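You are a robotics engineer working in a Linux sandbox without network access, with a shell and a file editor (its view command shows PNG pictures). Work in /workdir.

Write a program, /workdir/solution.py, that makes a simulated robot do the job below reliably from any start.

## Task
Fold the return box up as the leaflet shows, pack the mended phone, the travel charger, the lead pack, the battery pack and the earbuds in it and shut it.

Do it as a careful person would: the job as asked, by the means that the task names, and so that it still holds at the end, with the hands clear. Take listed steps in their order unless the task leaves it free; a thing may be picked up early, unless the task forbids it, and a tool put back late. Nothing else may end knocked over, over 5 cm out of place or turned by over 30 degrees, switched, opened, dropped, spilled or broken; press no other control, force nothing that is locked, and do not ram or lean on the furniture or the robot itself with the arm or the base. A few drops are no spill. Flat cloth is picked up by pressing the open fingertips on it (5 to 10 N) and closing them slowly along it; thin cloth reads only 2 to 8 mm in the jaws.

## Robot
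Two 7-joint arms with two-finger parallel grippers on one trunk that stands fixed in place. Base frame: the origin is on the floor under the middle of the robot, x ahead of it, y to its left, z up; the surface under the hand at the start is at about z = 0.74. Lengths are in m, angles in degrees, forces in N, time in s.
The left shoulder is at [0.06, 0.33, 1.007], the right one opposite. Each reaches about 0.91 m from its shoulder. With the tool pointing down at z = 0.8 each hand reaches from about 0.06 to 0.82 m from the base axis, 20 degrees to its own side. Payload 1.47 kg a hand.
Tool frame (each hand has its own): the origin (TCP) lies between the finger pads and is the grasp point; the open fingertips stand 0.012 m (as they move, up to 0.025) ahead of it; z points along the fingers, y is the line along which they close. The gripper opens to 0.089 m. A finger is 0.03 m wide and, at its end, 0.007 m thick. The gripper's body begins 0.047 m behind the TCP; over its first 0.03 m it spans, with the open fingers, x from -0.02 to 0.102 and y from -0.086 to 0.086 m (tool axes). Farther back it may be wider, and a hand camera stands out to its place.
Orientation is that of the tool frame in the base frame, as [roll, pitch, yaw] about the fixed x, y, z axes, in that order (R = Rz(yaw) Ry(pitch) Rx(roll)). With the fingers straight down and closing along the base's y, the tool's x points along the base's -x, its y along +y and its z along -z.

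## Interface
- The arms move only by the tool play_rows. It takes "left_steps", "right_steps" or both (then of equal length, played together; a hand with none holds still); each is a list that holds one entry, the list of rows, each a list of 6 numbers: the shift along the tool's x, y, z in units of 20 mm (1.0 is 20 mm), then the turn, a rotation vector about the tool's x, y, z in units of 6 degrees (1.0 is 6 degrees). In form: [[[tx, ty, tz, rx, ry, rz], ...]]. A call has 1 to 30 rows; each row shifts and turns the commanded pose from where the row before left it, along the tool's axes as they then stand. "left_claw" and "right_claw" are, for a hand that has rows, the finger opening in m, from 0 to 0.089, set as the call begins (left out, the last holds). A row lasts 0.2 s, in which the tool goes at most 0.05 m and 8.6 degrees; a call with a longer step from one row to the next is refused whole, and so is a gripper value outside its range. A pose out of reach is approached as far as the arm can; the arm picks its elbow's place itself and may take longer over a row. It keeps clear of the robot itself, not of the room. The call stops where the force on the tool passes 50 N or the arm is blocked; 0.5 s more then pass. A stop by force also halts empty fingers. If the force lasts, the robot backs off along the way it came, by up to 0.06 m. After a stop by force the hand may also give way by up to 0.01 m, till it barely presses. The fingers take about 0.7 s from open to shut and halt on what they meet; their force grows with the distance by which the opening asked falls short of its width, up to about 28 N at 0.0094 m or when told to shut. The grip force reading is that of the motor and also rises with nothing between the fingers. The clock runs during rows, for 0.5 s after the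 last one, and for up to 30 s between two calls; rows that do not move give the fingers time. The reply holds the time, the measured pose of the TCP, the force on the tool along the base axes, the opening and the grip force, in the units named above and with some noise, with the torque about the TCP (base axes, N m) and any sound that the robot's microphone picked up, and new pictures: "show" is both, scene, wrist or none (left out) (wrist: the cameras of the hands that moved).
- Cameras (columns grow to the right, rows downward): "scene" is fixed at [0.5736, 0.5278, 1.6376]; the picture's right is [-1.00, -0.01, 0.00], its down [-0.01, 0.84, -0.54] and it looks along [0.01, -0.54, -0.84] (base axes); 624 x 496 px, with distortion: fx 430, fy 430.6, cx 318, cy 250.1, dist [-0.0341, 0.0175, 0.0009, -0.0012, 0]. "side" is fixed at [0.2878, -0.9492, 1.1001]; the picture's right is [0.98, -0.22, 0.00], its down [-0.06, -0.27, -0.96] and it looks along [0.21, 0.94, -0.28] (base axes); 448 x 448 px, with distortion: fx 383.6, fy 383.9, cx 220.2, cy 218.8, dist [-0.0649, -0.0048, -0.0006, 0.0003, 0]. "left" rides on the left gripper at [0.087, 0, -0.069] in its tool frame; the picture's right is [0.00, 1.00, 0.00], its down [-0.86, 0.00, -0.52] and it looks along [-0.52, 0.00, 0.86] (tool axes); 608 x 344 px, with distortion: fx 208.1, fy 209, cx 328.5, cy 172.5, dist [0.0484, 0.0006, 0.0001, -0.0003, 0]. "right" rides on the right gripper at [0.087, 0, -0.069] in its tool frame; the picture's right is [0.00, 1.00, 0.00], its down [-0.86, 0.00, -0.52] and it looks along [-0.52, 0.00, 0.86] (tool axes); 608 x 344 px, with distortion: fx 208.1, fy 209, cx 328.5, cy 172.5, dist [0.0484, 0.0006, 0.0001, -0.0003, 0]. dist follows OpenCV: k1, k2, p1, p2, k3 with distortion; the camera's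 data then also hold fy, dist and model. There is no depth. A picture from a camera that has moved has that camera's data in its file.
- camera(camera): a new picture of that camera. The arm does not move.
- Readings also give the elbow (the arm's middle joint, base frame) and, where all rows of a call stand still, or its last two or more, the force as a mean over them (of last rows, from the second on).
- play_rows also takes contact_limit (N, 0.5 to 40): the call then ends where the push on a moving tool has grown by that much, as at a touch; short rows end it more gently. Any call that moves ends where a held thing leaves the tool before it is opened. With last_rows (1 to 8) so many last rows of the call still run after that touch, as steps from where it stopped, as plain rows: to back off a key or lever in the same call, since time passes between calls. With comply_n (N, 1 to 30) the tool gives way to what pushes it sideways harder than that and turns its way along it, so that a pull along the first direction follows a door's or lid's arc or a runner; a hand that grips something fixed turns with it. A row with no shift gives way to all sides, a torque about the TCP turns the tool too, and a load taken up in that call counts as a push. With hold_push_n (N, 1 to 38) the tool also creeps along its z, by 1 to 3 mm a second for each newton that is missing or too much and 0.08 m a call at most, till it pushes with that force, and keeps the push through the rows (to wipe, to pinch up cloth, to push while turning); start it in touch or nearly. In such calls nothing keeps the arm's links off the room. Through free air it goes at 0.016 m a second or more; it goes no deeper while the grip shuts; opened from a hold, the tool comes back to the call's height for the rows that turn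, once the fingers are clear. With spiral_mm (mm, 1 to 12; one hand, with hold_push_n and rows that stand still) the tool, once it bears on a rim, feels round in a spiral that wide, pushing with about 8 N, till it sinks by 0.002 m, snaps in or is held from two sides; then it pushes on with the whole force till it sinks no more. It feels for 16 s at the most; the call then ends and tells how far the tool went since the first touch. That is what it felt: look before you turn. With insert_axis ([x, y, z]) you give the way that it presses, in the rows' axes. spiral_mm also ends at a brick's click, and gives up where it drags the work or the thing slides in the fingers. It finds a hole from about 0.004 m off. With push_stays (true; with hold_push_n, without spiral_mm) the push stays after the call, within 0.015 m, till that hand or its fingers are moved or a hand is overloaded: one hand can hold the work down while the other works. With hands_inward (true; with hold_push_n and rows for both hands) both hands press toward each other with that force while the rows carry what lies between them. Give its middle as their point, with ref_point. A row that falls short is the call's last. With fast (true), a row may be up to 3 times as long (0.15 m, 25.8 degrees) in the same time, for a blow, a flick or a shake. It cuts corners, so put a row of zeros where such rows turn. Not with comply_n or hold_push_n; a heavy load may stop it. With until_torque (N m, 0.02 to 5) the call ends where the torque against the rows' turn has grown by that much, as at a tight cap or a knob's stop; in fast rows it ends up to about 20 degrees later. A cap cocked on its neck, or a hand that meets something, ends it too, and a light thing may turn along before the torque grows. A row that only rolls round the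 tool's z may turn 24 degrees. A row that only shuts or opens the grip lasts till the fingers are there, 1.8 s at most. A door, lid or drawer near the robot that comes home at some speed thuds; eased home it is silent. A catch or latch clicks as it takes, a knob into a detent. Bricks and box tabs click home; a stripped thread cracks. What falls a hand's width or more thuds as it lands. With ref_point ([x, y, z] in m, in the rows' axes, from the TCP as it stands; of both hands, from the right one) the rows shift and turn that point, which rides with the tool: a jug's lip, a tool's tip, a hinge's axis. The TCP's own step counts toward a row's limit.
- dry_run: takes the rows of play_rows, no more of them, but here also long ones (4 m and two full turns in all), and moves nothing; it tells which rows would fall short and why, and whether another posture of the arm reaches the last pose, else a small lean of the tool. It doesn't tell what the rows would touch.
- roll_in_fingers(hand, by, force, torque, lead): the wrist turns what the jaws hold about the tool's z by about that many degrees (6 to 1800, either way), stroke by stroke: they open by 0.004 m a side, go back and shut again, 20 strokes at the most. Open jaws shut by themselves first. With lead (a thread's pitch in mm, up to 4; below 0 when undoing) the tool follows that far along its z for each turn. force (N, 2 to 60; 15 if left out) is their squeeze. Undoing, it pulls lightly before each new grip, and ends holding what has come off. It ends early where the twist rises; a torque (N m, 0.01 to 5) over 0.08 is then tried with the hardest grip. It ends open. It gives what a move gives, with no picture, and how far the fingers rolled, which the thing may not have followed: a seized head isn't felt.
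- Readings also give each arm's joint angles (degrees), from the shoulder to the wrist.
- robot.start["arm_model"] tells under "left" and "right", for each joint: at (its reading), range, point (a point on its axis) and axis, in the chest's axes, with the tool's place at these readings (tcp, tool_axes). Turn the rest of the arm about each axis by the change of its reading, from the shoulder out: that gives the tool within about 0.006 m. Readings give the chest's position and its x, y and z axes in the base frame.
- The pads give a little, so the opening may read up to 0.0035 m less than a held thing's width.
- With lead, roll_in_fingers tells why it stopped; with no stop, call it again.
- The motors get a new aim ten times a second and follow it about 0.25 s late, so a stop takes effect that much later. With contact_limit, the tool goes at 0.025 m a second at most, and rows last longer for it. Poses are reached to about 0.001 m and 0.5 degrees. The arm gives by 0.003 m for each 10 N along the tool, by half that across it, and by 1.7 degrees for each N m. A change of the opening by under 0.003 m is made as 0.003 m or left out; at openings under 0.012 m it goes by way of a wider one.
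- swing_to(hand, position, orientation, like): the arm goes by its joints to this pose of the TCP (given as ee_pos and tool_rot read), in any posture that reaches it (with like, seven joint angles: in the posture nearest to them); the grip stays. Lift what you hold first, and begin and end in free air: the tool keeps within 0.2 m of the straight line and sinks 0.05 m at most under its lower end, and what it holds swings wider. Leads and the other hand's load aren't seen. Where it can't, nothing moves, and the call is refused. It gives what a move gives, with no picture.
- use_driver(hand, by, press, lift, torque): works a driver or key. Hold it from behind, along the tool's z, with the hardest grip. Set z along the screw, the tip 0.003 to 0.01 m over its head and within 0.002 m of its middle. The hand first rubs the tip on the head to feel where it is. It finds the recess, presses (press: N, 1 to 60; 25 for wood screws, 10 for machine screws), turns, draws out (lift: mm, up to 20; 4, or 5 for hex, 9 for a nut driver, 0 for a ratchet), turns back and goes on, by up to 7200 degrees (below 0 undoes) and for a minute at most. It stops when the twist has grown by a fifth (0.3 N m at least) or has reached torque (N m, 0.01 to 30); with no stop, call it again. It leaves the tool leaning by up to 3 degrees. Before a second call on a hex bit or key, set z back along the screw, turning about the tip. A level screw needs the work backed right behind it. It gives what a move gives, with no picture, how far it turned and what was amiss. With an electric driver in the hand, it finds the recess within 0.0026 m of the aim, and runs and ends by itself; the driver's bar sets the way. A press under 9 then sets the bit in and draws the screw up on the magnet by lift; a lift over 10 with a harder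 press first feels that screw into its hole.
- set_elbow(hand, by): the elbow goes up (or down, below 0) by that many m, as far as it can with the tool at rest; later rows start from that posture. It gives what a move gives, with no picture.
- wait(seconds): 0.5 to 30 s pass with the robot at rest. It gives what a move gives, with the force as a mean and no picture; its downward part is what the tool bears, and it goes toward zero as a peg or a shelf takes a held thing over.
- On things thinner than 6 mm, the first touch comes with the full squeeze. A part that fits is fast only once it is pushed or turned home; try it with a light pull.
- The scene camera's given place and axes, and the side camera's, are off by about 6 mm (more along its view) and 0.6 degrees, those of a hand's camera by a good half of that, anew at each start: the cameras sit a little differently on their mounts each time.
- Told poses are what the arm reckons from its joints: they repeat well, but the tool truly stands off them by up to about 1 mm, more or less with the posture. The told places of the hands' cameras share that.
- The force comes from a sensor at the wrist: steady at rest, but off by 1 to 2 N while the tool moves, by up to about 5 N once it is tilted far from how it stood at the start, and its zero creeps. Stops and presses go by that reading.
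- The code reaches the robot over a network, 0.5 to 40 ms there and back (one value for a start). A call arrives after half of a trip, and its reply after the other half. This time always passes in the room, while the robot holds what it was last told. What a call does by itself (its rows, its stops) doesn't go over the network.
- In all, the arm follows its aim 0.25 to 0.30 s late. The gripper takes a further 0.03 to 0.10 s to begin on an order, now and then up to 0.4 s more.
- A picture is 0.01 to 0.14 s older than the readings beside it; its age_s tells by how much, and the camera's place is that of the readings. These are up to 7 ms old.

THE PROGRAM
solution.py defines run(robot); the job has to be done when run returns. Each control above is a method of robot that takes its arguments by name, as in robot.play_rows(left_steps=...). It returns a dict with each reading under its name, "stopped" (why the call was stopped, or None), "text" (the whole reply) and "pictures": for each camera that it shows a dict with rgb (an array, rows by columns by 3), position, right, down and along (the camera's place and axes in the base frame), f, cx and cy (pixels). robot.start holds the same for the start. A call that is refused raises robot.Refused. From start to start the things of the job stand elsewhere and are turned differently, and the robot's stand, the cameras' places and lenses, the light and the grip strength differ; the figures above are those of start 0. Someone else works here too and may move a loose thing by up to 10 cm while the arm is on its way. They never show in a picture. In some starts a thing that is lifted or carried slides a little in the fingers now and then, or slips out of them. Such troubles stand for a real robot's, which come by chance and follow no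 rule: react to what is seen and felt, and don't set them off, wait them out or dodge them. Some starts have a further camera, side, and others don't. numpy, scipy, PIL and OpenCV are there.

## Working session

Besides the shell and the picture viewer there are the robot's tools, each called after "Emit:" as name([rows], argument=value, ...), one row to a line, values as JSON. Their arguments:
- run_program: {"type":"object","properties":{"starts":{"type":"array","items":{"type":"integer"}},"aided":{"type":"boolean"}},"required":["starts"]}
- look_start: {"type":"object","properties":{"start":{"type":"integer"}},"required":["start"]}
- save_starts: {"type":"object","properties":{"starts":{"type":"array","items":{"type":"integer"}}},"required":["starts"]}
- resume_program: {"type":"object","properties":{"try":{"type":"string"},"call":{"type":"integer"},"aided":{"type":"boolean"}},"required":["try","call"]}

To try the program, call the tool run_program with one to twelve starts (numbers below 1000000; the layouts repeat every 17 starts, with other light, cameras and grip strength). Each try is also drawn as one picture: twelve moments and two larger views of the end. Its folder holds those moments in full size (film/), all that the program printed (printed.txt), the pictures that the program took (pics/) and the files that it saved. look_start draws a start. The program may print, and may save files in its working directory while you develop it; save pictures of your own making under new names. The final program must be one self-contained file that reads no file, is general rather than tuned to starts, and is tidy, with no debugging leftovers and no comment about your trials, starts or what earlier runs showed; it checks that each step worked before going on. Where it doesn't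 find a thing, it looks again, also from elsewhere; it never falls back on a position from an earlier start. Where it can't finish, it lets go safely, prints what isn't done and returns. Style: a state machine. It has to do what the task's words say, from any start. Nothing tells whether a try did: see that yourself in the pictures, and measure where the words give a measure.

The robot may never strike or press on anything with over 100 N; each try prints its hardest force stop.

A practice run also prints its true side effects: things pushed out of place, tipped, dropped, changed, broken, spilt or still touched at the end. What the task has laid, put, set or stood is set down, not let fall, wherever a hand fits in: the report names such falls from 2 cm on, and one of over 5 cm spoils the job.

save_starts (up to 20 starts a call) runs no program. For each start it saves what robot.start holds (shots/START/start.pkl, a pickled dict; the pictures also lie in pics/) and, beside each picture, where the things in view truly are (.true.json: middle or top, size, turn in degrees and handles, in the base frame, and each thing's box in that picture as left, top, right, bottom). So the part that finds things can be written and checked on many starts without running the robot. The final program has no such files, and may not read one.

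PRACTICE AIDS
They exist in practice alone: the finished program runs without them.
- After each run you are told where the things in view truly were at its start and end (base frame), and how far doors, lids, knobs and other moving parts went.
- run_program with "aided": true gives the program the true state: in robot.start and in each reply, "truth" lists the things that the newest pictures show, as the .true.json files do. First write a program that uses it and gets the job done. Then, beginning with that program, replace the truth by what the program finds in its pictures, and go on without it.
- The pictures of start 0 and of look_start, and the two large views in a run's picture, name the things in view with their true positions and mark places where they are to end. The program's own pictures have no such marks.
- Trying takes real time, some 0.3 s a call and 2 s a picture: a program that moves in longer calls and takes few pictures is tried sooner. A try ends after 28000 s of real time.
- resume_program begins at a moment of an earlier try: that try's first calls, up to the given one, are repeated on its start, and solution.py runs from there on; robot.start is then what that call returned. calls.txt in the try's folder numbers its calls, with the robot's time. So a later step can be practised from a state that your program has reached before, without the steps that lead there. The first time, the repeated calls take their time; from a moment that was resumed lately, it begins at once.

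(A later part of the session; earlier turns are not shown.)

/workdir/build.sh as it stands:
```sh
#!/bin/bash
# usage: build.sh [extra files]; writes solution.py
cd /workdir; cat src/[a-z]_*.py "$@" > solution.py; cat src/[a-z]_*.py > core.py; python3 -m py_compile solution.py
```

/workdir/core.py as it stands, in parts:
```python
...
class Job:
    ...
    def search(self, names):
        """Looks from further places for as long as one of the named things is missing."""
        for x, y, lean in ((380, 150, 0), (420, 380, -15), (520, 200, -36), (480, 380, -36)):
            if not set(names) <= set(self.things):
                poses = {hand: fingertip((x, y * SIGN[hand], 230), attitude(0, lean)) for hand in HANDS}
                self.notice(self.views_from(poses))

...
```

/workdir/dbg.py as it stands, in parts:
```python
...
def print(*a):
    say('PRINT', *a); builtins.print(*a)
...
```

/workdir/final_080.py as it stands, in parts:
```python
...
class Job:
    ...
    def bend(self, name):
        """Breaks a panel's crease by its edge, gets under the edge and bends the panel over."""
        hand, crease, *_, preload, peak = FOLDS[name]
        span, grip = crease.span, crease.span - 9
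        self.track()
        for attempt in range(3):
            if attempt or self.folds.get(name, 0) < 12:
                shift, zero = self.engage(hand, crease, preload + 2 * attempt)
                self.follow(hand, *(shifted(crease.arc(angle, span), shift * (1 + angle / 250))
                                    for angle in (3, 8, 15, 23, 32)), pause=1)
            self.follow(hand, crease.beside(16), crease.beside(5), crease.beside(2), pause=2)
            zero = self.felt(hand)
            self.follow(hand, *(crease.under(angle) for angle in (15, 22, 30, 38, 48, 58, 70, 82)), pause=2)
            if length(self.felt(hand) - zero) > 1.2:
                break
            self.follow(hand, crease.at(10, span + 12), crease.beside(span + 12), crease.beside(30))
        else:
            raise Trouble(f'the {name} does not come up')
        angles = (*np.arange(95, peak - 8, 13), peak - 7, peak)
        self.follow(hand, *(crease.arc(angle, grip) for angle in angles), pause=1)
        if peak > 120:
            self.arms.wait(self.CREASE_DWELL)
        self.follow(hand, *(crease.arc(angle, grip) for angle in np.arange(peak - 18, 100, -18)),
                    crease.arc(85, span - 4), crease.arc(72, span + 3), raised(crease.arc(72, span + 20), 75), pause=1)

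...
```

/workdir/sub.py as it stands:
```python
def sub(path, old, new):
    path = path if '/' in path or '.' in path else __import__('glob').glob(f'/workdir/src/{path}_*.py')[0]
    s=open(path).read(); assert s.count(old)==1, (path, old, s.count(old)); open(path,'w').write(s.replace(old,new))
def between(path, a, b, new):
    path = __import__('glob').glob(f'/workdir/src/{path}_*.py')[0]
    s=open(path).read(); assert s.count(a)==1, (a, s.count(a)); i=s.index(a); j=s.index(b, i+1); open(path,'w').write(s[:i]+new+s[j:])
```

```bash
cd /workdir && cat > jam.py <<'E'
import re,sys,glob,collections,numpy as np
rows=collections.defaultdict(list)
key={'left side':'LS','right side':'RS','left wing':'LLW','right wing':'RLW','flap':'LF','front wall':'FW'}
for d in sys.argv[1:]:
    try: L=open(d+'/log.txt').read().split('\n')
    except: continue
    step=None
    for i,l in enumerate(L):
        m=re.match(r'STATE \w+ (.*?) call',l)
        if m: step=m.group(1)
        if ' bend:' in l and i+2<len(L) and ' bend:' in L[i+1] and ' bend:' in L[i+2] and 'engage' in L[i-1] and step in key:
            def ang(x):
                m=re.search(r'\b'+key[step]+r'(-?\d+)',x.split('|')[-1]); return int(m.group(1)) if m else 0
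            def B(x): return np.array([float(v) for v in re.search(r'B\((.*?)\)',x).group(1).split(',')])
            F=re.search(r'F\((.*?)\)',l).group(1)
            rows[step].append((ang(l),ang(L[i+1]),ang(L[i+2]),round(float(np.linalg.norm((B(L[i+2])-B(L[i+1]))[:2])),1),'stop' if 'stopped' in L[i+2] else '',F))
for s,r in rows.items():
    print(s,len(r),'peak',collections.Counter(x[0] for x in r).most_common(6))
    by=collections.defaultdict(list)
    for x in r: by[x[1]].append(x)
    for a in sorted(by): print('   rest',a,'n',len(by[a]),'push mean %.1f max %.1f'%(np.mean([x[3] for x in by[a]]),max(x[3] for x in by[a])),'stops',sum(bool(x[4]) for x in by[a]),'not up',sum(x[2]<50 for x in by[a]))
    print('   F at peak',[x[5] for x in r[:6]])
E
python3 jam.py runs/05[5-9]_* runs/06* runs/07[0-7]_*
```

```text
left side 56 peak [(33, 25), (32, 18), (34, 10), (5, 1), (31, 1), (35, 1)]
   rest 5 n 1 push mean 2.0 max 2.0 stops 0 not up 0
   rest 10 n 9 push mean 1.3 max 2.8 stops 0 not up 0
   rest 11 n 29 push mean 0.7 max 3.6 stops 0 not up 0
   rest 12 n 17 push mean 0.6 max 3.6 stops 0 not up 0
   F at peak ['0,13,3', '-0,12,3', '-2,14,5', '0,13,4', '-2,14,4', '-2,12,4']
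right side 56 peak [(33, 27), (32, 14), (34, 12), (35, 2), (31, 1)]
   rest 10 n 5 push mean 0.0 max 0.0 stops 0 not up 0
   rest 11 n 26 push mean 0.4 max 2.2 stops 0 not up 0
   rest 12 n 24 push mean 0.4 max 2.2 stops 0 not up 0
   rest 13 n 1 push mean 0.0 max 0.0 stops 0 not up 0
   F at peak ['-1,-13,4', '-0,-13,4', '-1,-15,4', '-1,-13,3', '-1,-12,4', '-1,-13,4']
left wing 47 peak [(32, 15), (31, 15), (30, 12), (29, 3), (33, 2)]
   rest 9 n 11 push mean 0.9 max 1.4 stops 0 not up 0
   rest 10 n 28 push mean 0.6 max 1.4 stops 0 not up 0
   rest 11 n 8 push mean 0.6 max 1.4 stops 0 not up 0
   F at peak ['-1,13,3', '-0,12,2', '-1,13,3', '-0,13,2', '-1,12,3', '-1,13,3']
right wing 47 peak [(32, 15), (30, 15), (31, 9), (33, 4), (34, 3), (29, 1)]
   rest 9 n 11 push mean 0.9 max 2.2 stops 0 not up 0
   rest 10 n 21 push mean 0.9 max 1.4 stops 0 not up 0
   rest 11 n 12 push mean 0.9 max 2.2 stops 0 not up 0
   rest 12 n 3 push mean 1.0 max 1.0 stops 0 not up 0
   F at peak ['-1,-14,4', '1,-13,4', '-1,-13,2', '-1,-13,3', '-2,-13,4', '0,-11,2']
flap 52 peak [(38, 16), (37, 12), (39, 9), (36, 9), (35, 2), (58, 1)]
   rest 0 n 1 push mean 0.0 max 0.0 stops 0 not up 1
   rest 11 n 1 push mean 1.0 max 1.0 stops 0 not up 0
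   rest 12 n 4 push mean 0.5 max 1.0 stops 0 not up 0
   rest 13 n 11 push mean 0.0 max 0.0 stops 0 not up 0
   rest 14 n 25 push mean 0.0 max 0.0 stops 0 not up 3
   rest 15 n 7 push mean 0.0 max 0.0 stops 0 not up 0
   rest 26 n 1 push mean 0.0 max 0.0 stops 0 not up 0
   rest 27 n 1 push mean 0.0 max 0.0 stops 0 not up 0
   rest 35 n 1 push mean 0.0 max 0.0 stops 0 not up 0
   F at peak ['11,1,2', '11,-1,2', '10,1,2', '11,1,2', '12,0,3', '7,2,3']
```

```bash
cd /workdir && python3 - <<'E'
from sub import *
sub('h', "for angle in (3, 8, 15, 23, 32)), pause=1)", "for angle in (3, 8, 15, 23, 32, 40)), pause=1)")
E
./build.sh dbg.py; diff <(cat src/[a-z]_*.py) final_080.py
```

```text
1666c1666
<                                     for angle in (3, 8, 15, 23, 32, 40)), pause=1)
---
>                                     for angle in (3, 8, 15, 23, 32)), pause=1)
```

Emit:
run_program(starts=[216,204,221,226], aided=true)

```text
start 216: the program ran to its end; ended at 651 s after 358 calls; force stops 0; side effects: none; picture: runs/087_start216/film.png
truly, at the start (base frame, m): return box middle [0.5, -0.079, 0.741], turned -66.0 degrees; mended phone middle [0.346, 0.232, 0.748], turned -146.0 degrees; return box inside top [0.501, -0.078, 0.743], turned -66.0 degrees; travel charger middle [0.477, 0.174, 0.751], turned -47.0 degrees; lead pack middle [0.396, -0.298, 0.75], turned -71.0 degrees; battery pack middle [0.503, -0.305, 0.748], turned -90.0 degrees; earbuds middle [0.517, -0.407, 0.751], turned 116.0 degrees; return box left side middle [0.444, 0.044, 0.741], turned to 0.0 degrees (shut 90.0, open 0.0); return box left front ear middle [0.365, 0.008, 0.741], turned to -0.0 degrees (shut 90.0, open 0.0); return box left back ear middle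 [0.522, 0.079, 0.741], turned to 0.0 degrees (shut 90.0, open 0.0); return box right front ear middle [0.476, -0.238, 0.741], turned to -0.0 degrees (shut 90.0, open 0.0); return box inner wall middle [0.374, -0.136, 0.741], turned to -0.0 degrees (shut 90.0, open 0.0); return box wall top middle [0.398, -0.125, 0.741], turned to -0.0 degrees (shut 90.0, open 0.0); return box front wall middle [0.422, -0.114, 0.741], turned to -0.0 degrees (shut 90.0, open 0.0); return box right side middle [0.556, -0.202, 0.741], turned to 0.0 degrees (shut 90.0, open 0.0); return box left lid wing middle [0.602, 0.103, 0.741], turned to 0.0 degrees (shut 90.0, open 0.0)
truly, at the end (base frame, m): return box middle [0.4, 0.02, 0.741], turned -86.0 degrees; mended phone middle [0.431, 0.022, 0.751], turned -177.0 degrees; return box inside top [0.401, 0.02, 0.743], turned -86.0 degrees; travel charger middle [0.377, 0.051, 0.754], turned 3.0 degrees; lead pack middle [0.409, -0.06, 0.753], turned -176.0 degrees; battery pack middle [0.398, 0.1, 0.751], turned -177.0 degrees; earbuds middle [0.381, -0.005, 0.754], turned -176.0 degrees; power bank lid middle [0.44, 0.375, 0.751], turned -90.0 degrees; power bank sleeve middle [0.53, 0.375, 0.781], turned -90.0 degrees; shallow cell frame middle [0.353, 0.375, 0.746], turned -90.0 degrees; return box left lid wing middle [0.397, 0.127, 0.771], turned to 90.3 degrees (shut 90.0, open 0.0); return box left side middle [0.393, 0.132, 0.765], turned to 89.2 degrees (shut 90.0, open 0.0); return box left back ear middle [0.453, 0.109, 0.765], turned to 89.4 degrees (shut 90.0, open 0.0); return box right side middle [0.407, -0.092, 0.765], turned to 89.2 degrees (shut 90.0, open 0.0); return box right lid wing middle [0.411, -0.085, 0.771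], turned to 94.3 degrees (shut 90.0, open 0.0); return box left front ear middle [0.336, 0.099, 0.765], turned to 89.6 degrees (shut 90.0, open 0.0)
truly, parts that move: return box left side turns from 90 (shut) to 0 (open) degrees: 0 at the start, 0 to 153 on the way, 89.2 at the end; return box left front ear turns from 90 (shut) to 0 (open) degrees: -0 at the start, -53.5 to 150.5 on the way, 89.6 at the end; return box left back ear turns from 90 (shut) to 0 (open) degrees: 0 at the start, -53.5 to 143.9 on the way, 89.4 at the end; return box right front ear turns from 90 (shut) to 0 (open) degrees: -0 at the start, -52.2 to 151.7 on the way, 89.6 at the end; return box inner wall turns from 90 (shut) to 0 (open) degrees: -0 at the start, -1 to 108.8 on the way, 89.1 at the end; return box wall top turns from 90 (shut) to 0 (open) degrees: -0 at the start, -0.7 to 98.5 on the way, 90 at the end; return box front wall turns from 90 (shut) to 0 (open) degrees: -0 at the start, -0.1 to 90.6 on the way, 89.4 at the end; return box right side turns from 90 (shut) to 0 (open) degrees: 0 at the start, 0 to 152.7 on the way, 89.2 at the end

start 204: the program ran to its end; ended at 641 s after 334 calls; force stops 0; side effects: none; picture: runs/087_start204/film.png
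truly, at the start (base frame, m): return box middle [0.567, 0.0, 0.741], turned -59.0 degrees; mended phone middle [0.384, 0.333, 0.748], turned 27.0 degrees; return box inside top [0.569, 0.001, 0.743], turned -59.0 degrees; travel charger middle [0.543, 0.266, 0.751], turned -50.0 degrees; lead pack middle [0.384, -0.193, 0.75], turned -8.0 degrees; battery pack middle [0.475, -0.32, 0.748], turned 21.0 degrees; earbuds middle [0.554, -0.256, 0.751], turned -55.0 degrees; return box right front ear middle [0.563, -0.16, 0.741], turned to -0.0 degrees (shut 90.0, open 0.0); return box inner wall middle [0.449, -0.072, 0.741], turned to -0.0 degrees (shut 90.0, open 0.0); return box wall top middle [0.472, -0.058, 0.741], turned to -0.0 degrees (shut 90.0, open 0.0); return box front wall middle [0.495, -0.044, 0.741], turned to -0.0 degrees (shut 90.0, open 0.0); return box right side middle [0.638, -0.115, 0.741], turned to 0.0 degrees (shut 90.0, open 0.0); return box left side middle [0.497, 0.116, 0.741], turned to 0.0 degrees (shut 90.0, open 0.0); return box left front ear middle [0.423, 0.07, 0.741], turned to -0.0 degrees (shut 90.0, open 0.0); return box left back ear middle [0.57, 0.16, 0.741], turned to 0.0 degrees (shut 90.0, open 0.0); return box leaflet middle [0.737, -0.355, 0.873], turned -90.0 degrees
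truly, at the end (base frame, m): return box middle [0.448, 0.061, 0.741], turned -73.0 degrees; mended phone middle [0.479, 0.071, 0.751], turned 17.0 degrees; return box inside top [0.45, 0.061, 0.743], turned -73.0 degrees; travel charger middle [0.42, 0.09, 0.754], turned 17.0 degrees; lead pack middle [0.475, -0.016, 0.753], turned -163.0 degrees; battery pack middle [0.427, 0.137, 0.751], turned 17.0 degrees; earbuds middle [0.436, 0.034, 0.754], turned 17.0 degrees; return box left lid wing middle [0.422, 0.164, 0.771], turned to 90.3 degrees (shut 90.0, open 0.0); return box left side middle [0.416, 0.168, 0.765], turned to 89.3 degrees (shut 90.0, open 0.0); return box left back ear middle [0.48, 0.159, 0.765], turned to 89.4 degrees (shut 90.0, open 0.0); return box left front ear middle [0.368, 0.123, 0.765], turned to 89.6 degrees (shut 90.0, open 0.0); shallow cell frame middle [0.403, 0.475, 0.746], turned -90.0 degrees; power bank lid middle [0.49, 0.475, 0.751], turned -90.0 degrees; return box lid middle [0.455, 0.063, 0.788], turned to 92.7 degrees (shut 90.0, open 0.0); power bank sleeve middle [0.58, 0.475, 0.781], turned -90.0 degrees; return box wall top middle [0.392, 0.044, 0.789], turned to 90.6 degrees (shut 90.0, open 0.0)
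truly, parts that move: return box right front ear turns from 90 (shut) to 0 (open) degrees: -0 at the start, -53.8 to 148.1 on the way, 89.6 at the end; return box inner wall turns from 90 (shut) to 0 (open) degrees: -0 at the start, -0 to 109.3 on the way, 88.6 at the end; return box wall top turns from 90 (shut) to 0 (open) degrees: -0 at the start, -0.1 to 97.7 on the way, 90.6 at the end; return box front wall turns from 90 (shut) to 0 (open) degrees: -0 at the start, -0.1 to 90.6 on the way, 89.4 at the end; return box right side turns from 90 (shut) to 0 (open) degrees: 0 at the start, 0 to 153.1 on the way, 89.5 at the end; return box left side turns from 90 (shut) to 0 (open) degrees: 0 at the start, 0 to 152 on the way, 89.3 at the end; return box left front ear turns from 90 (shut) to 0 (open) degrees: -0 at the start, -50 to 151 on the way, 89.6 at the end; return box left back ear turns from 90 (shut) to 0 (open) degrees: 0 at the start, -49.9 to 144.5 on the way, 89.4 at the end

start 221: the program ran to its end; ended at 673 s after 360 calls; force stops 0; side effects: none; picture: runs/087_start221/film.png
truly, at the start (base frame, m): return box middle [0.567, 0.0, 0.741], turned -59.0 degrees; mended phone middle [0.384, 0.333, 0.748], turned 27.0 degrees; return box inside top [0.569, 0.001, 0.743], turned -59.0 degrees; travel charger middle [0.543, 0.266, 0.751], turned -50.0 degrees; lead pack middle [0.384, -0.193, 0.75], turned -8.0 degrees; battery pack middle [0.475, -0.32, 0.748], turned 21.0 degrees; earbuds middle [0.554, -0.256, 0.751], turned -55.0 degrees; return box left back ear middle [0.57, 0.16, 0.741], turned to 0.0 degrees (shut 90.0, open 0.0); return box left side middle [0.497, 0.116, 0.741], turned to 0.0 degrees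 (shut 90.0, open 0.0); return box left front ear middle [0.423, 0.07, 0.741], turned to -0.0 degrees (shut 90.0, open 0.0); return box left lid wing middle [0.646, 0.194, 0.741], turned to 0.0 degrees (shut 90.0, open 0.0); return box back wall middle [0.64, 0.045, 0.741], turned to -0.0 degrees (shut 90.0, open 0.0); return box inner wall middle [0.449, -0.072, 0.741], turned to -0.0 degrees (shut 90.0, open 0.0); return box lid middle [0.709, 0.086, 0.741], turned to -0.0 degrees (shut 90.0, open 0.0); return box right front ear middle [0.563, -0.16, 0.741], turned to -0.0 degrees (shut 90.0, open 0.0); return box front wall middle [0.495, -0.044, 0.741], turned to -0.0 degrees (shut 90.0, open 0.0)
truly, at the end (base frame, m): return box middle [0.442, 0.084, 0.741], turned -82.0 degrees; mended phone middle [0.474, 0.089, 0.751], turned 7.0 degrees; return box inside top [0.444, 0.084, 0.743], turned -82.0 degrees; travel charger middle [0.416, 0.114, 0.754], turned 7.0 degrees; lead pack middle [0.456, 0.005, 0.753], turned -172.0 degrees; battery pack middle [0.434, 0.162, 0.751], turned 7.0 degrees; earbuds middle [0.424, 0.059, 0.754], turned 8.0 degrees; return box left lid wing middle [0.432, 0.19, 0.771], turned to 90.3 degrees (shut 90.0, open 0.0); return box left side middle [0.427, 0.195, 0.765], turned to 89.3 degrees (shut 90.0, open 0.0); return box left front ear middle [0.373, 0.158, 0.765], turned to 89.6 degrees (shut 90.0, open 0.0); return box left back ear middle [0.488, 0.176, 0.765], turned to 89.4 degrees (shut 90.0, open 0.0); shallow cell frame middle [0.403, 0.475, 0.746], turned -90.0 degrees; return box lid middle [0.449, 0.085, 0.788], turned to 92.8 degrees (shut 90.0, open 0.0); return box wall top middle [0.384, 0.076, 0.788],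 turned to 90.7 degrees (shut 90.0, open 0.0); power bank lid middle [0.49, 0.475, 0.751], turned -90.0 degrees; return box lid flap middle [0.392, 0.077, 0.769], turned to 86.7 degrees (shut 90.0, open 0.0)
truly, parts that move: return box left back ear turns from 90 (shut) to 0 (open) degrees: 0 at the start, -60.6 to 144 on the way, 89.4 at the end; return box left side turns from 90 (shut) to 0 (open) degrees: 0 at the start, 0 to 155.2 on the way, 89.3 at the end; return box left front ear turns from 90 (shut) to 0 (open) degrees: -0 at the start, -60.7 to 150.3 on the way, 89.6 at the end; return box left lid wing turns from 90 (shut) to 0 (open) degrees: 0 at the start, 0 to 160.1 on the way, 90.3 at the end; return box back wall turns from 90 (shut) to 0 (open) degrees: -0 at the start, -0.5 to 90.5 on the way, 87.3 at the end; return box inner wall turns from 90 (shut) to 0 (open) degrees: -0 at the start, -1.6 to 108.9 on the way, 88.5 at the end; return box lid turns from 90 (shut) to 0 (open) degrees: -0 at the start, -0 to 92.8 on the way, 92.8 at the end; return box right front ear turns from 90 (shut) to 0 (open) degrees: -0 at the start, -54.3 to 149.9 on the way, 89.6 at the end

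start 226: the program ran to its end; ended at 716 s after 377 calls; force stops 0; side effects: none; picture: runs/087_start226/film.png
truly, at the start (base frame, m): return box middle [0.533, 0.039, 0.741], turned -98.0 degrees; mended phone middle [0.56, 0.284, 0.748], turned -178.0 degrees; return box inside top [0.534, 0.038, 0.743], turned -98.0 degrees; travel charger middle [0.813, 0.24, 0.751], turned 29.0 degrees; lead pack middle [0.488, -0.175, 0.75], turned -106.0 degrees; battery pack middle [0.517, -0.275, 0.748], turned 12.0 degrees; earbuds middle [0.615, -0.278, 0.751], turned -72.0 degrees; return box left front ear middle [0.465, 0.185, 0.741], turned to -0.0 degrees (shut 90.0, open 0.0); return box wall top middle [0.422, 0.054, 0.741], turned to -0.0 degrees (shut 90.0, open 0.0); return box front wall middle [0.448, 0.051, 0.741], turned to -0.0 degrees (shut 90.0, open 0.0); return box inner wall middle [0.395, 0.058, 0.741], turned to -0.0 degrees (shut 90.0, open 0.0); return box left side middle [0.552, 0.172, 0.741], turned to 0.0 degrees (shut 90.0, open 0.0); return box right front ear middle [0.427, -0.083, 0.741], turned to -0.0 degrees (shut 90.0, open 0.0); return box right side middle [0.514, -0.095, 0.741], turned to 0.0 degrees (shut 90.0, open 0.0); return box left back ear middle [0.635, 0.16, 0.741], turned to 0.0 degrees (shut 90.0, open 0.0); return box back wall middle [0.617, 0.027, 0.741], turned to -0.0 degrees (shut 90.0, open 0.0)
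truly, at the end (base frame, m): return box middle [0.485, 0.18, 0.741], turned -70.0 degrees; mended phone middle [0.513, 0.191, 0.751], turned -160.0 degrees; return box inside top [0.487, 0.18, 0.743], turned -70.0 degrees; travel charger middle [0.452, 0.205, 0.754], turned -159.0 degrees; lead pack middle [0.516, 0.106, 0.753], turned -160.0 degrees; battery pack middle [0.46, 0.254, 0.751], turned -160.0 degrees; earbuds middle [0.473, 0.152, 0.754], turned 20.0 degrees; return box left lid wing middle [0.452, 0.282, 0.771], turned to 89.8 degrees (shut 90.0, open 0.0); return box left side middle [0.446, 0.285, 0.765], turned to 89.5 degrees (shut 90.0, open 0.0); return box left front ear middle [0.402, 0.237, 0.765], turned to 89.6 degrees (shut 90.0, open 0.0); return box wall top middle [0.43, 0.159, 0.789], turned to 90.3 degrees (shut 90.0, open 0.0); return box lid middle [0.492, 0.182, 0.788], turned to 92.8 degrees (shut 90.0, open 0.0); return box left back ear middle [0.51, 0.28, 0.765], turned to 89.4 degrees (shut 90.0, open 0.0); return box lid flap middle [0.438, 0.162, 0.769], turned to 86.8 degrees (shut 90.0, open 0.0); return box inner wall middle [0.434, 0.161, 0.765], turned to 88.8 degrees (shut 90.0, open 0.0); return box front wall middle [0.427, 0.158, 0.765], turned to 89.4 degrees (shut 90.0, open 0.0)
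truly, parts that move: return box left front ear turns from 90 (shut) to 0 (open) degrees: -0 at the start, -45.3 to 149.5 on the way, 89.6 at the end; return box wall top turns from 90 (shut) to 0 (open) degrees: -0 at the start, -1 to 98.5 on the way, 90.3 at the end; return box front wall turns from 90 (shut) to 0 (open) degrees: -0 at the start, -0.1 to 91.1 on the way, 89.4 at the end; return box inner wall turns from 90 (shut) to 0 (open) degrees: -0 at the start, -1.6 to 108.5 on the way, 88.8 at the end; return box left side turns from 90 (shut) to 0 (open) degrees: 0 at the start, 0 to 150.8 on the way, 89.5 at the end; return box right front ear turns from 90 (shut) to 0 (open) degrees: -0 at the start, -53.3 to 148.9 on the way, 89.6 at the end; return box right side turns from 90 (shut) to 0 (open) degrees: 0 at the start, 0 to 153 on the way, 89.6 at the end; return box left back ear turns from 90 (shut) to 0 (open) degrees: 0 at the start, -45.3 to 143.7 on the way, 89.4 at the end
```

```bash
cd /workdir && python3 jam.py runs/087_*; for d in runs/087_*; do echo $d; grep -E "bend:" $d/log.txt | awk '{print $3}' | sort | uniq -c | tr '\n' ' '; echo; done; grep -A6 -m1 "STATE FOLD flap" runs/087_start216/log.txt >/dev/null; awk '/STATE FOLD flap/{f=1} f&&/bend:/{print substr($0,1,140); n++} n>5{exit}' runs/087_start216/log.txt
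```

```text
left side 4 peak [(44, 2), (43, 1), (46, 1)]
   rest 17 n 1 push mean 0.0 max 0.0 stops 0 not up 0
   rest 18 n 2 push mean 0.0 max 0.0 stops 0 not up 0
   rest 19 n 1 push mean 0.0 max 0.0 stops 0 not up 0
   F at peak ['-1,12,6', '-2,13,8', '-1,12,7', '-4,12,7']
right side 4 peak [(42, 2), (49, 1), (45, 1)]
   rest 17 n 2 push mean 0.5 max 1.0 stops 0 not up 0
   rest 19 n 1 push mean 0.0 max 0.0 stops 0 not up 0
   rest 20 n 1 push mean 0.0 max 0.0 stops 0 not up 0
   F at peak ['-3,-14,7', '-1,-8,4', '-3,-12,7', '-2,-11,5']
left wing 4 peak [(43, 2), (41, 1), (44, 1)]
   rest 16 n 1 push mean 0.0 max 0.0 stops 0 not up 0
   rest 17 n 1 push mean 0.0 max 0.0 stops 0 not up 0
   rest 18 n 2 push mean 0.5 max 1.0 stops 0 not up 0
   F at peak ['-2,11,5', '-3,13,6', '-2,13,6', '-1,11,5']
right wing 4 peak [(44, 2), (43, 1), (46, 1)]
   rest 18 n 3 push mean 1.0 max 1.0 stops 0 not up 0
   rest 19 n 1 push mean 0.0 max 0.0 stops 0 not up 0
   F at peak ['-0,-11,5', '-1,-11,6', '-2,-12,6', '-2,-12,7']
flap 4 peak [(46, 3), (47, 1)]
   rest 18 n 2 push mean 0.0 max 0.0 stops 0 not up 0
   rest 19 n 2 push mean 0.0 max 0.0 stops 0 not up 0
   F at peak ['9,0,3', '10,1,2', '9,1,2', '9,-0,2']
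runs/087_start204
      5 bend:1665       5 bend:1667       5 bend:1669       5 bend:1676       4 bend:1678       5 bend:1679 
runs/087_start216
      5 bend:1665       5 bend:1667       5 bend:1669       5 bend:1676       4 bend:1678       5 bend:1679 
runs/087_start221
      5 bend:1665       5 bend:1667       5 bend:1669       5 bend:1676       4 bend:1678       5 bend:1679 
runs/087_start226
      5 bend:1665       5 bend:1667       5 bend:1669       5 bend:1676       4 bend:1678       5 bend:1679 
#210 380s bend:1665 L(252,11,26.9) F(10,1,2) | LS90 LBE83 RS90 LLW94 RBE81 RLW95 LF46 B(402,23,4)
#211 382s bend:1667 L(274,10,3.3) F(0,0,-1) | LS90 LBE83 RS90 LLW94 RBE81 RLW95 LF19 B(403,23,4)
#212 384s bend:1669 L(236,10,31.5) F(4,-1,-0) | LS90 LBE83 RS90 LLW94 RBE81 RLW95 LF87 B(403,23,4)
#213 386s bend:1676 L(221,10,32.1) F(3,0,1) | LS90 LBE83 RS90 LLW94 RBE81 RLW95 LF101 B(403,23,4)
#214 387s bend:1679 L(247,10,76.9) F(-0,0,-1) | LS90 LBE83 RS90 LLW94 RBE81 RLW95 LF51 B(403,23,4)
```

```bash
cd /workdir && ./build.sh && cp solution.py final_088.py && cp -r src src_bak_088 && md5sum solution.py && diff solution.py final_080.py; grep -c "" solution.py; grep -n -E "open\(|pickle|truth|REC\b" solution.py | head
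```

```text
80b6f139de7d60fe86f1bd9956f901f2  solution.py
1666c1666
<                                     for angle in (3, 8, 15, 23, 32, 40)), pause=1)
---
>                                     for angle in (3, 8, 15, 23, 32)), pause=1)
1998
```

Emit:
run_program(starts=[1000,1001,1002,1003,1004,1005])

```text
start 1000: the program ran to its end; ended at 677 s after 361 calls; force stops 0; side effects: none; picture: runs/088_start1000/film.png
truly, at the start (base frame, m): return box middle [0.473, -0.032, 0.741], turned -57.0 degrees; mended phone middle [0.35, 0.234, 0.748], turned 178.0 degrees; return box inside top [0.475, -0.031, 0.743], turned -57.0 degrees; travel charger middle [0.424, 0.195, 0.751], turned 39.0 degrees; lead pack middle [0.348, -0.247, 0.75], turned -68.0 degrees; battery pack middle [0.441, -0.399, 0.748], turned 143.0 degrees; earbuds middle [0.474, -0.264, 0.751], turned 84.0 degrees; return box right front ear middle [0.474, -0.193, 0.741], turned to -0.0 degrees (shut 90.0, open 0.0); return box leaflet middle [0.661, -0.4, 0.873], turned -94.0 degrees; return box left side middle [0.399, 0.082, 0.741], turned to 0.0 degrees (shut 90.0, open 0.0); return box right side middle [0.547, -0.145, 0.741], turned to 0.0 degrees (shut 90.0, open 0.0); return box left front ear middle [0.326, 0.034, 0.741], turned to -0.0 degrees (shut 90.0, open 0.0); return box inner wall middle [0.357, -0.107, 0.741], turned to -0.0 degrees (shut 90.0, open 0.0); return box left back ear middle [0.471, 0.128, 0.741], turned to 0.0 degrees (shut 90.0, open 0.0); return box wall top middle [0.379, -0.093, 0.741], turned to -0.0 degrees (shut 90.0, open 0.0); return box front wall middle [0.402, -0.078, 0.741], turned to -0.0 degrees (shut 90.0,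 open 0.0)
truly, at the end (base frame, m): return box middle [0.416, 0.041, 0.741], turned -82.0 degrees; mended phone middle [0.446, 0.045, 0.751], turned -171.0 degrees; return box inside top [0.418, 0.041, 0.743], turned -82.0 degrees; travel charger middle [0.39, 0.071, 0.754], turned 9.0 degrees; lead pack middle [0.431, -0.039, 0.753], turned -172.0 degrees; battery pack middle [0.406, 0.119, 0.751], turned 8.0 degrees; earbuds middle [0.398, 0.016, 0.754], turned 8.0 degrees; return box left lid wing middle [0.405, 0.147, 0.771], turned to 90.1 degrees (shut 90.0, open 0.0); return box left side middle [0.4, 0.151, 0.765], turned to 89.3 degrees (shut 90.0, open 0.0); power bank lid middle [0.44, 0.425, 0.751], turned -90.0 degrees; power bank sleeve middle [0.53, 0.425, 0.781], turned -90.0 degrees; shallow cell frame middle [0.353, 0.425, 0.746], turned -90.0 degrees; return box left back ear middle [0.462, 0.133, 0.765], turned to 89.4 degrees (shut 90.0, open 0.0); return box left front ear middle [0.346, 0.114, 0.765], turned to 89.6 degrees (shut 90.0, open 0.0); return box leaflet middle [0.661, -0.4, 0.873], turned -94.0 degrees; return box right side middle [0.433, -0.07, 0.765], turned to 89.3 degrees (shut 90.0, open 0.0)
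truly, parts that move: return box right front ear turns from 90 (shut) to 0 (open) degrees: -0 at the start, -50.2 to 150.5 on the way, 89.6 at the end; return box left side turns from 90 (shut) to 0 (open) degrees: 0 at the start, 0 to 153 on the way, 89.3 at the end; return box right side turns from 90 (shut) to 0 (open) degrees: 0 at the start, 0 to 152.1 on the way, 89.3 at the end; return box left front ear turns from 90 (shut) to 0 (open) degrees: -0 at the start, -53.5 to 150.5 on the way, 89.6 at the end; return box inner wall turns from 90 (shut) to 0 (open) degrees: -0 at the start, -0.1 to 109.2 on the way, 88.5 at the end; return box left back ear turns from 90 (shut) to 0 (open) degrees: 0 at the start, -53.5 to 144.2 on the way, 89.4 at the end; return box wall top turns from 90 (shut) to 0 (open) degrees: -0 at the start, -0 to 98.2 on the way, 90.7 at the end; return box front wall turns from 90 (shut) to 0 (open) degrees: -0 at the start, -0.1 to 90.7 on the way, 89.4 at the end

start 1001: the program ran to its end; ended at 628 s after 337 calls; force stops 0; side effects: none; picture: runs/088_start1001/film.png
truly, at the start (base frame, m): return box middle [0.513, 0.022, 0.741], turned -104.0 degrees; mended phone middle [0.46, 0.274, 0.748], turned 76.0 degrees; return box inside top [0.515, 0.021, 0.743], turned -104.0 degrees; travel charger middle [0.59, 0.218, 0.751], turned 82.0 degrees; lead pack middle [0.48, -0.278, 0.75], turned -96.0 degrees; battery pack middle [0.609, -0.32, 0.748], turned -118.0 degrees; earbuds middle [0.558, -0.21, 0.751], turned 178.0 degrees; return box right back ear middle [0.562, -0.13, 0.741], turned to 0.0 degrees (shut 90.0, open 0.0); return box right lid wing middle [0.645, -0.141, 0.741], turned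 to 0.0 degrees (shut 90.0, open 0.0); return box right side middle [0.48, -0.109, 0.741], turned to 0.0 degrees (shut 90.0, open 0.0); return box leaflet middle [0.787, -0.405, 0.873], turned -90.0 degrees; return box left front ear middle [0.462, 0.174, 0.741], turned to -0.0 degrees (shut 90.0, open 0.0); return box left side middle [0.547, 0.153, 0.741], turned to 0.0 degrees (shut 90.0, open 0.0); return box front wall middle [0.431, 0.043, 0.741], turned to -0.0 degrees (shut 90.0, open 0.0); return box wall top middle [0.405, 0.05, 0.741], turned to -0.0 degrees (shut 90.0, open 0.0); return box lid middle [0.673, -0.02, 0.741], turned to -0.0 degrees (shut 90.0, open 0.0)
truly, at the end (base frame, m): return box middle [0.446, 0.041, 0.741], turned -74.0 degrees; mended phone middle [0.476, 0.049, 0.751], turned 16.0 degrees; return box inside top [0.447, 0.042, 0.743], turned -74.0 degrees; travel charger middle [0.415, 0.07, 0.754], turned 16.0 degrees; lead pack middle [0.471, -0.036, 0.753], turned -164.0 degrees; battery pack middle [0.425, 0.119, 0.751], turned -164.0 degrees; earbuds middle [0.431, 0.015, 0.754], turned -164.0 degrees; return box left lid wing middle [0.421, 0.145, 0.771], turned to 89.9 degrees (shut 90.0, open 0.0); return box left side middle [0.415, 0.149, 0.765], turned to 89.2 degrees (shut 90.0, open 0.0); shallow cell frame middle [0.453, 0.425, 0.746], turned -90.0 degrees; return box left back ear middle [0.479, 0.139, 0.765], turned to 89.4 degrees (shut 90.0, open 0.0); return box left front ear middle [0.367, 0.105, 0.765], turned to 89.6 degrees (shut 90.0, open 0.0); power bank lid middle [0.54, 0.425, 0.751], turned -90.0 degrees; return box lid middle [0.453, 0.043, 0.788], turned to 92.8 degrees (shut 90.0, open 0.0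); return box right side middle [0.477, -0.066, 0.765], turned to 89.3 degrees (shut 90.0, open 0.0); return box right front ear middle [0.412, -0.054, 0.765], turned to 89.6 degrees (shut 90.0, open 0.0)
truly, parts that move: return box right back ear turns from 90 (shut) to 0 (open) degrees: 0 at the start, -41.8 to 144.4 on the way, 89.4 at the end; return box right lid wing turns from 90 (shut) to 0 (open) degrees: 0 at the start, 0 to 158.6 on the way, 94.4 at the end; return box right side turns from 90 (shut) to 0 (open) degrees: 0 at the start, 0 to 149.9 on the way, 89.3 at the end; return box left front ear turns from 90 (shut) to 0 (open) degrees: -0 at the start, -52.9 to 145.8 on the way, 89.6 at the end; return box left side turns from 90 (shut) to 0 (open) degrees: 0 at the start, 0 to 152.9 on the way, 89.2 at the end; return box front wall turns from 90 (shut) to 0 (open) degrees: -0 at the start, -0.5 to 90.6 on the way, 89.4 at the end; return box wall top turns from 90 (shut) to 0 (open) degrees: -0 at the start, -1 to 98.4 on the way, 90.3 at the end; return box lid turns from 90 (shut) to 0 (open) degrees: -0 at the start, -1.5 to 92.8 on the way, 92.8 at the end

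start 1002: the program ran to its end; ended at 591 s after 314 calls; force stops 0; side effects: none; picture: runs/088_start1002/film.png
truly, at the start (base frame, m): return box middle [0.528, -0.033, 0.741], turned -101.0 degrees; mended phone middle [0.442, 0.215, 0.748], turned -63.0 degrees; return box inside top [0.53, -0.034, 0.743], turned -101.0 degrees; travel charger middle [0.588, 0.227, 0.751], turned -91.0 degrees; lead pack middle [0.438, -0.404, 0.75], turned -4.0 degrees; battery pack middle [0.392, -0.317, 0.748], turned 5.0 degrees; earbuds middle [0.534, -0.307, 0.751], turned -161.0 degrees; return box left front ear middle [0.469, 0.116, 0.741], turned to -0.0 degrees (shut 90.0, open 0.0); return box left side middle [0.555, 0.099, 0.741], turned to 0.0 degrees (shut 90.0, open 0.0); return box front wall middle [0.445, -0.017, 0.741], turned to -0.0 degrees (shut 90.0, open 0.0); return box wall top middle [0.418, -0.012, 0.741], turned to -0.0 degrees (shut 90.0, open 0.0); return box inner wall middle [0.392, -0.006, 0.741], turned to -0.0 degrees (shut 90.0, open 0.0); return box left back ear middle [0.638, 0.082, 0.741], turned to 0.0 degrees (shut 90.0, open 0.0); return box back wall middle [0.612, -0.05, 0.741], turned to -0.0 degrees (shut 90.0, open 0.0); return box left lid wing middle [0.717, 0.056, 0.741], turned to 0.0 degrees (shut 90.0, open 0.0); return box right front ear middle [0.416, -0.149, 0.741], turned to -0.0 degrees (shut 90.0, open 0.0)
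truly, at the end (base frame, m): return box middle [0.422, -0.022, 0.741], turned -75.0 degrees; mended phone middle [0.453, -0.015, 0.751], turned -165.0 degrees; return box inside top [0.423, -0.022, 0.743], turned -75.0 degrees; travel charger middle [0.394, 0.003, 0.754], turned 14.0 degrees; lead pack middle [0.445, -0.1, 0.753], turned 15.0 degrees; battery pack middle [0.404, 0.052, 0.751], turned 15.0 degrees; earbuds middle [0.406, -0.05, 0.754], turned -166.0 degrees; shallow cell frame middle [0.403, 0.375, 0.746], turned -90.0 degrees; power bank lid middle [0.49, 0.375, 0.751], turned -90.0 degrees; power bank sleeve middle [0.58, 0.375, 0.781], turned -90.0 degrees; return box right lid wing middle [0.453, -0.124, 0.771], turned to 92.1 degrees (shut 90.0, open 0.0); return box right side middle [0.45, -0.13, 0.765], turned to 89.2 degrees (shut 90.0, open 0.0); return box right front ear middle [0.386, -0.117, 0.765], turned to 89.6 degrees (shut 90.0, open 0.0); return box left lid wing middle [0.398, 0.082, 0.771], turned to 90.2 degrees (shut 90.0, open 0.0); return box left side middle [0.393, 0.086, 0.765], turned to 89.2 degrees (shut 90.0, open 0.0); return box left back ear middle [0.456, 0.075, 0.765], turned to 89.4 degrees (shut 90.0, open 0.0)
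truly, parts that move: return box left front ear turns from 90 (shut) to 0 (open) degrees: -0 at the start, -47.8 to 148.8 on the way, 89.6 at the end; return box left side turns from 90 (shut) to 0 (open) degrees: 0 at the start, 0 to 151.5 on the way, 89.2 at the end; return box front wall turns from 90 (shut) to 0 (open) degrees: -0 at the start, -0.1 to 90.9 on the way, 89.4 at the end; return box wall top turns from 90 (shut) to 0 (open) degrees: -0 at the start, -0 to 98.4 on the way, 90.5 at the end; return box inner wall turns from 90 (shut) to 0 (open) degrees: -0 at the start, -0 to 109 on the way, 88.6 at the end; return box left back ear turns from 90 (shut) to 0 (open) degrees: 0 at the start, -47.8 to 141.9 on the way, 89.4 at the end; return box back wall turns from 90 (shut) to 0 (open) degrees: -0 at the start, -0.3 to 90.5 on the way, 87.3 at the end; return box left lid wing turns from 90 (shut) to 0 (open) degrees: 0 at the start, 0 to 159.4 on the way, 90.2 at the end

start 1003: the program ran to its end; ended at 621 s after 334 calls; force stops 0; side effects: none; picture: runs/088_start1003/film.png
truly, at the start (base frame, m): return box middle [0.567, 0.0, 0.741], turned -59.0 degrees; mended phone middle [0.384, 0.333, 0.748], turned 27.0 degrees; return box inside top [0.569, 0.001, 0.743], turned -59.0 degrees; travel charger middle [0.543, 0.266, 0.751], turned -50.0 degrees; lead pack middle [0.384, -0.193, 0.75], turned -8.0 degrees; battery pack middle [0.475, -0.32, 0.748], turned 21.0 degrees; earbuds middle [0.554, -0.256, 0.751], turned -55.0 degrees; return box inner wall middle [0.449, -0.072, 0.741], turned to -0.0 degrees (shut 90.0, open 0.0); return box left front ear middle [0.423, 0.07, 0.741], turned to -0.0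 degrees (shut 90.0, open 0.0); return box right front ear middle [0.563, -0.16, 0.741], turned to -0.0 degrees (shut 90.0, open 0.0); return box wall top middle [0.472, -0.058, 0.741], turned to -0.0 degrees (shut 90.0, open 0.0); return box front wall middle [0.495, -0.044, 0.741], turned to -0.0 degrees (shut 90.0, open 0.0); return box left side middle [0.497, 0.116, 0.741], turned to 0.0 degrees (shut 90.0, open 0.0); return box left back ear middle [0.57, 0.16, 0.741], turned to 0.0 degrees (shut 90.0, open 0.0); return box right side middle [0.638, -0.115, 0.741], turned to 0.0 degrees (shut 90.0, open 0.0); return box leaflet middle [0.737, -0.355, 0.873], turned -90.0 degrees
truly, at the end (base frame, m): return box middle [0.44, 0.083, 0.741], turned -82.0 degrees; mended phone middle [0.472, 0.088, 0.751], turned 8.0 degrees; return box inside top [0.442, 0.083, 0.743], turned -82.0 degrees; travel charger middle [0.417, 0.113, 0.754], turned 9.0 degrees; lead pack middle [0.455, 0.003, 0.753], turned -172.0 degrees; battery pack middle [0.432, 0.163, 0.751], turned 8.0 degrees; earbuds middle [0.422, 0.056, 0.754], turned 8.0 degrees; return box left lid wing middle [0.43, 0.19, 0.771], turned to 90.2 degrees (shut 90.0, open 0.0); return box left side middle [0.425, 0.194, 0.765], turned to 89.7 degrees (shut 90.0, open 0.0); return box left front ear middle [0.371, 0.157, 0.765], turned to 89.6 degrees (shut 90.0, open 0.0); return box left back ear middle [0.486, 0.175, 0.765], turned to 89.4 degrees (shut 90.0, open 0.0); shallow cell frame middle [0.403, 0.475, 0.746], turned -90.0 degrees; return box lid middle [0.447, 0.084, 0.788], turned to 92.8 degrees (shut 90.0, open 0.0); return box wall top middle [0.382, 0.075, 0.788], turned to 90.7 degrees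 (shut 90.0, open 0.0); power bank lid middle [0.49, 0.475, 0.751], turned -90.0 degrees; return box lid flap middle [0.39, 0.076, 0.769], turned to 86.7 degrees (shut 90.0, open 0.0)
truly, parts that move: return box inner wall turns from 90 (shut) to 0 (open) degrees: -0 at the start, -0.7 to 109 on the way, 88.4 at the end; return box left front ear turns from 90 (shut) to 0 (open) degrees: -0 at the start, -55.4 to 151.2 on the way, 89.6 at the end; return box right front ear turns from 90 (shut) to 0 (open) degrees: -0 at the start, -40.8 to 152.5 on the way, 89.6 at the end; return box wall top turns from 90 (shut) to 0 (open) degrees: -0 at the start, -0.2 to 98.3 on the way, 90.7 at the end; return box front wall turns from 90 (shut) to 0 (open) degrees: -0 at the start, -0.1 to 90.7 on the way, 89.4 at the end; return box left side turns from 90 (shut) to 0 (open) degrees: 0 at the start, 0 to 153.6 on the way, 89.7 at the end; return box left back ear turns from 90 (shut) to 0 (open) degrees: 0 at the start, -55.4 to 145.2 on the way, 89.4 at the end; return box right side turns from 90 (shut) to 0 (open) degrees: 0 at the start, 0 to 149.6 on the way, 89.3 at the end

start 1004: the program ran to its end; ended at 703 s after 373 calls; force stops 0; side effects: none; picture: runs/088_start1004/film.png
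truly, at the start (base frame, m): return box middle [0.47, -0.106, 0.741], turned -88.0 degrees; mended phone middle [0.393, 0.131, 0.748], turned 157.0 degrees; return box inside top [0.472, -0.106, 0.743], turned -88.0 degrees; travel charger middle [0.648, 0.107, 0.751], turned -15.0 degrees; lead pack middle [0.411, -0.424, 0.75], turned -148.0 degrees; battery pack middle [0.552, -0.388, 0.748], turned 17.0 degrees; earbuds middle [0.472, -0.337, 0.751], turned 130.0 degrees; return box left side middle [0.466, 0.029, 0.741], turned to 0.0 degrees (shut 90.0, open 0.0); return box leaflet middle [0.704, -0.502, 0.873], turned -89.0 degrees; return box left back ear middle [0.551, 0.031, 0.741], turned to 0.0 degrees (shut 90.0, open 0.0); return box back wall middle [0.555, -0.104, 0.741], turned to -0.0 degrees (shut 90.0, open 0.0); return box left front ear middle [0.379, 0.026, 0.741], turned to -0.0 degrees (shut 90.0, open 0.0); return box left lid wing middle [0.634, 0.023, 0.741], turned to 0.0 degrees (shut 90.0, open 0.0); return box front wall middle [0.385, -0.109, 0.741], turned to -0.0 degrees (shut 90.0, open 0.0); return box lid middle [0.635, -0.101, 0.741], turned to -0.0 degrees (shut 90.0, open 0.0); return box wall top middle [0.358, -0.11, 0.741], turned to -0.0 degrees (shut 90.0, open 0.0)
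truly, at the end (base frame, m): return box middle [0.404, -0.042, 0.741], turned -74.0 degrees; mended phone middle [0.436, -0.036, 0.751], turned 16.0 degrees; return box inside top [0.405, -0.042, 0.743], turned -74.0 degrees; travel charger middle [0.375, -0.016, 0.754], turned 16.0 degrees; lead pack middle [0.429, -0.118, 0.753], turned -164.0 degrees; battery pack middle [0.386, 0.033, 0.751], turned -165.0 degrees; earbuds middle [0.392, -0.07, 0.754], turned 16.0 degrees; shallow cell frame middle [0.403, 0.325, 0.746], turned -90.0 degrees; power bank lid middle [0.49, 0.325, 0.751], turned -90.0 degrees; return box right lid wing middle [0.437, -0.143, 0.771], turned to 92.8 degrees (shut 90.0, open 0.0); return box right side middle [0.434, -0.15, 0.765], turned to 89.3 degrees (shut 90.0, open 0.0); return box right front ear middle [0.37, -0.138, 0.765], turned to 89.6 degrees (shut 90.0, open 0.0); power bank sleeve middle [0.58, 0.325, 0.781], turned -90.0 degrees; blue contact plate middle [0.4, 0.475, 0.752], turned -90.0 degrees; return box right back ear middle [0.483, -0.108, 0.765], turned to 89.4 degrees (shut 90.0, open 0.0); red contact plate middle [0.488, 0.475, 0.756], turned -90.0 degrees
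truly, parts that move: return box left side turns from 90 (shut) to 0 (open) degrees: 0 at the start, 0 to 153.9 on the way, 89.3 at the end; return box left back ear turns from 90 (shut) to 0 (open) degrees: 0 at the start, -56.3 to 141.4 on the way, 89.4 at the end; return box back wall turns from 90 (shut) to 0 (open) degrees: -0 at the start, -0.3 to 90.5 on the way, 87.3 at the end; return box left front ear turns from 90 (shut) to 0 (open) degrees: -0 at the start, -56.4 to 149.5 on the way, 89.6 at the end; return box left lid wing turns from 90 (shut) to 0 (open) degrees: 0 at the start, 0 to 159.4 on the way, 90.4 at the end; return box front wall turns from 90 (shut) to 0 (open) degrees: -0 at the start, -0.1 to 90.8 on the way, 89.4 at the end; return box lid turns from 90 (shut) to 0 (open) degrees: -0 at the start, -0 to 92.8 on the way, 92.8 at the end; return box wall top turns from 90 (shut) to 0 (open) degrees: -0 at the start, -0 to 98.4 on the way, 90.4 at the end

start 1005: the program ran to its end; ended at 690 s after 375 calls; force stops 0; side effects: none; picture: runs/088_start1005/film.png
truly, at the start (base frame, m): return box middle [0.544, -0.044, 0.741], turned -68.0 degrees; mended phone middle [0.603, 0.241, 0.748], turned 157.0 degrees; return box inside top [0.545, -0.043, 0.743], turned -68.0 degrees; travel charger middle [0.502, 0.198, 0.751], turned 107.0 degrees; lead pack middle [0.441, -0.316, 0.75], turned -10.0 degrees; battery pack middle [0.563, -0.303, 0.748], turned -67.0 degrees; earbuds middle [0.633, -0.231, 0.751], turned -83.0 degrees; return box left side middle [0.493, 0.082, 0.741], turned to 0.0 degrees (shut 90.0, open 0.0); return box left front ear middle [0.412, 0.049, 0.741], turned to -0.0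 degrees (shut 90.0, open 0.0); return box left back ear middle [0.572, 0.113, 0.741], turned to 0.0 degrees (shut 90.0, open 0.0); shallow cell frame middle [0.453, 0.375, 0.746], turned -90.0 degrees; return box left lid wing middle [0.653, 0.134, 0.741], turned to 0.0 degrees (shut 90.0, open 0.0); power bank lid middle [0.54, 0.375, 0.751], turned -90.0 degrees; return box right front ear middle [0.513, -0.201, 0.741], turned to -0.0 degrees (shut 90.0, open 0.0); return box front wall middle [0.465, -0.075, 0.741], turned to -0.0 degrees (shut 90.0, open 0.0); power bank sleeve middle [0.63, 0.375, 0.781], turned -90.0 degrees
truly, at the end (base frame, m): return box middle [0.444, 0.039, 0.741], turned -74.0 degrees; mended phone middle [0.473, 0.049, 0.751], turned 16.0 degrees; return box inside top [0.446, 0.039, 0.743], turned -74.0 degrees; travel charger middle [0.414, 0.064, 0.754], turned -164.0 degrees; lead pack middle [0.469, -0.037, 0.753], turned -164.0 degrees; battery pack middle [0.424, 0.115, 0.751], turned -164.0 degrees; earbuds middle [0.431, 0.012, 0.754], turned -164.0 degrees; shallow cell frame middle [0.453, 0.375, 0.746], turned -90.0 degrees; return box left lid wing middle [0.419, 0.143, 0.771], turned to 90.4 degrees (shut 90.0, open 0.0); return box left side middle [0.413, 0.146, 0.765], turned to 89.3 degrees (shut 90.0, open 0.0); power bank lid middle [0.54, 0.375, 0.751], turned -90.0 degrees; return box left back ear middle [0.476, 0.137, 0.765], turned to 89.4 degrees (shut 90.0, open 0.0); return box left front ear middle [0.365, 0.102, 0.765], turned to 89.6 degrees (shut 90.0, open 0.0); power bank sleeve middle [0.63, 0.375, 0.781], turned -90.0 degrees; return box right side middle [0.475, -0.069, 0.765], turned to 89.3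 degrees (shut 90.0, open 0.0); return box right front ear middle [0.411, -0.057, 0.765], turned to 89.6 degrees (shut 90.0, open 0.0)
truly, parts that move: return box left side turns from 90 (shut) to 0 (open) degrees: 0 at the start, 0 to 153.9 on the way, 89.3 at the end; return box left front ear turns from 90 (shut) to 0 (open) degrees: -0 at the start, -56.4 to 148.9 on the way, 89.6 at the end; return box left back ear turns from 90 (shut) to 0 (open) degrees: 0 at the start, -56.4 to 144.2 on the way, 89.4 at the end; return box left lid wing turns from 90 (shut) to 0 (open) degrees: 0 at the start, 0 to 160.2 on the way, 90.4 at the end; return box right front ear turns from 90 (shut) to 0 (open) degrees: -0 at the start, -27.9 to 151.3 on the way, 89.6 at the end; return box front wall turns from 90 (shut) to 0 (open) degrees: -0 at the start, -0.6 to 90.7 on the way, 89.4 at the end; return box inner wall turns from 90 (shut) to 0 (open) degrees: -0 at the start, -0.3 to 109.4 on the way, 88.4 at the end; return box wall top turns from 90 (shut) to 0 (open) degrees: -0 at the start, -0.6 to 98.3 on the way, 90.7 at the end
```

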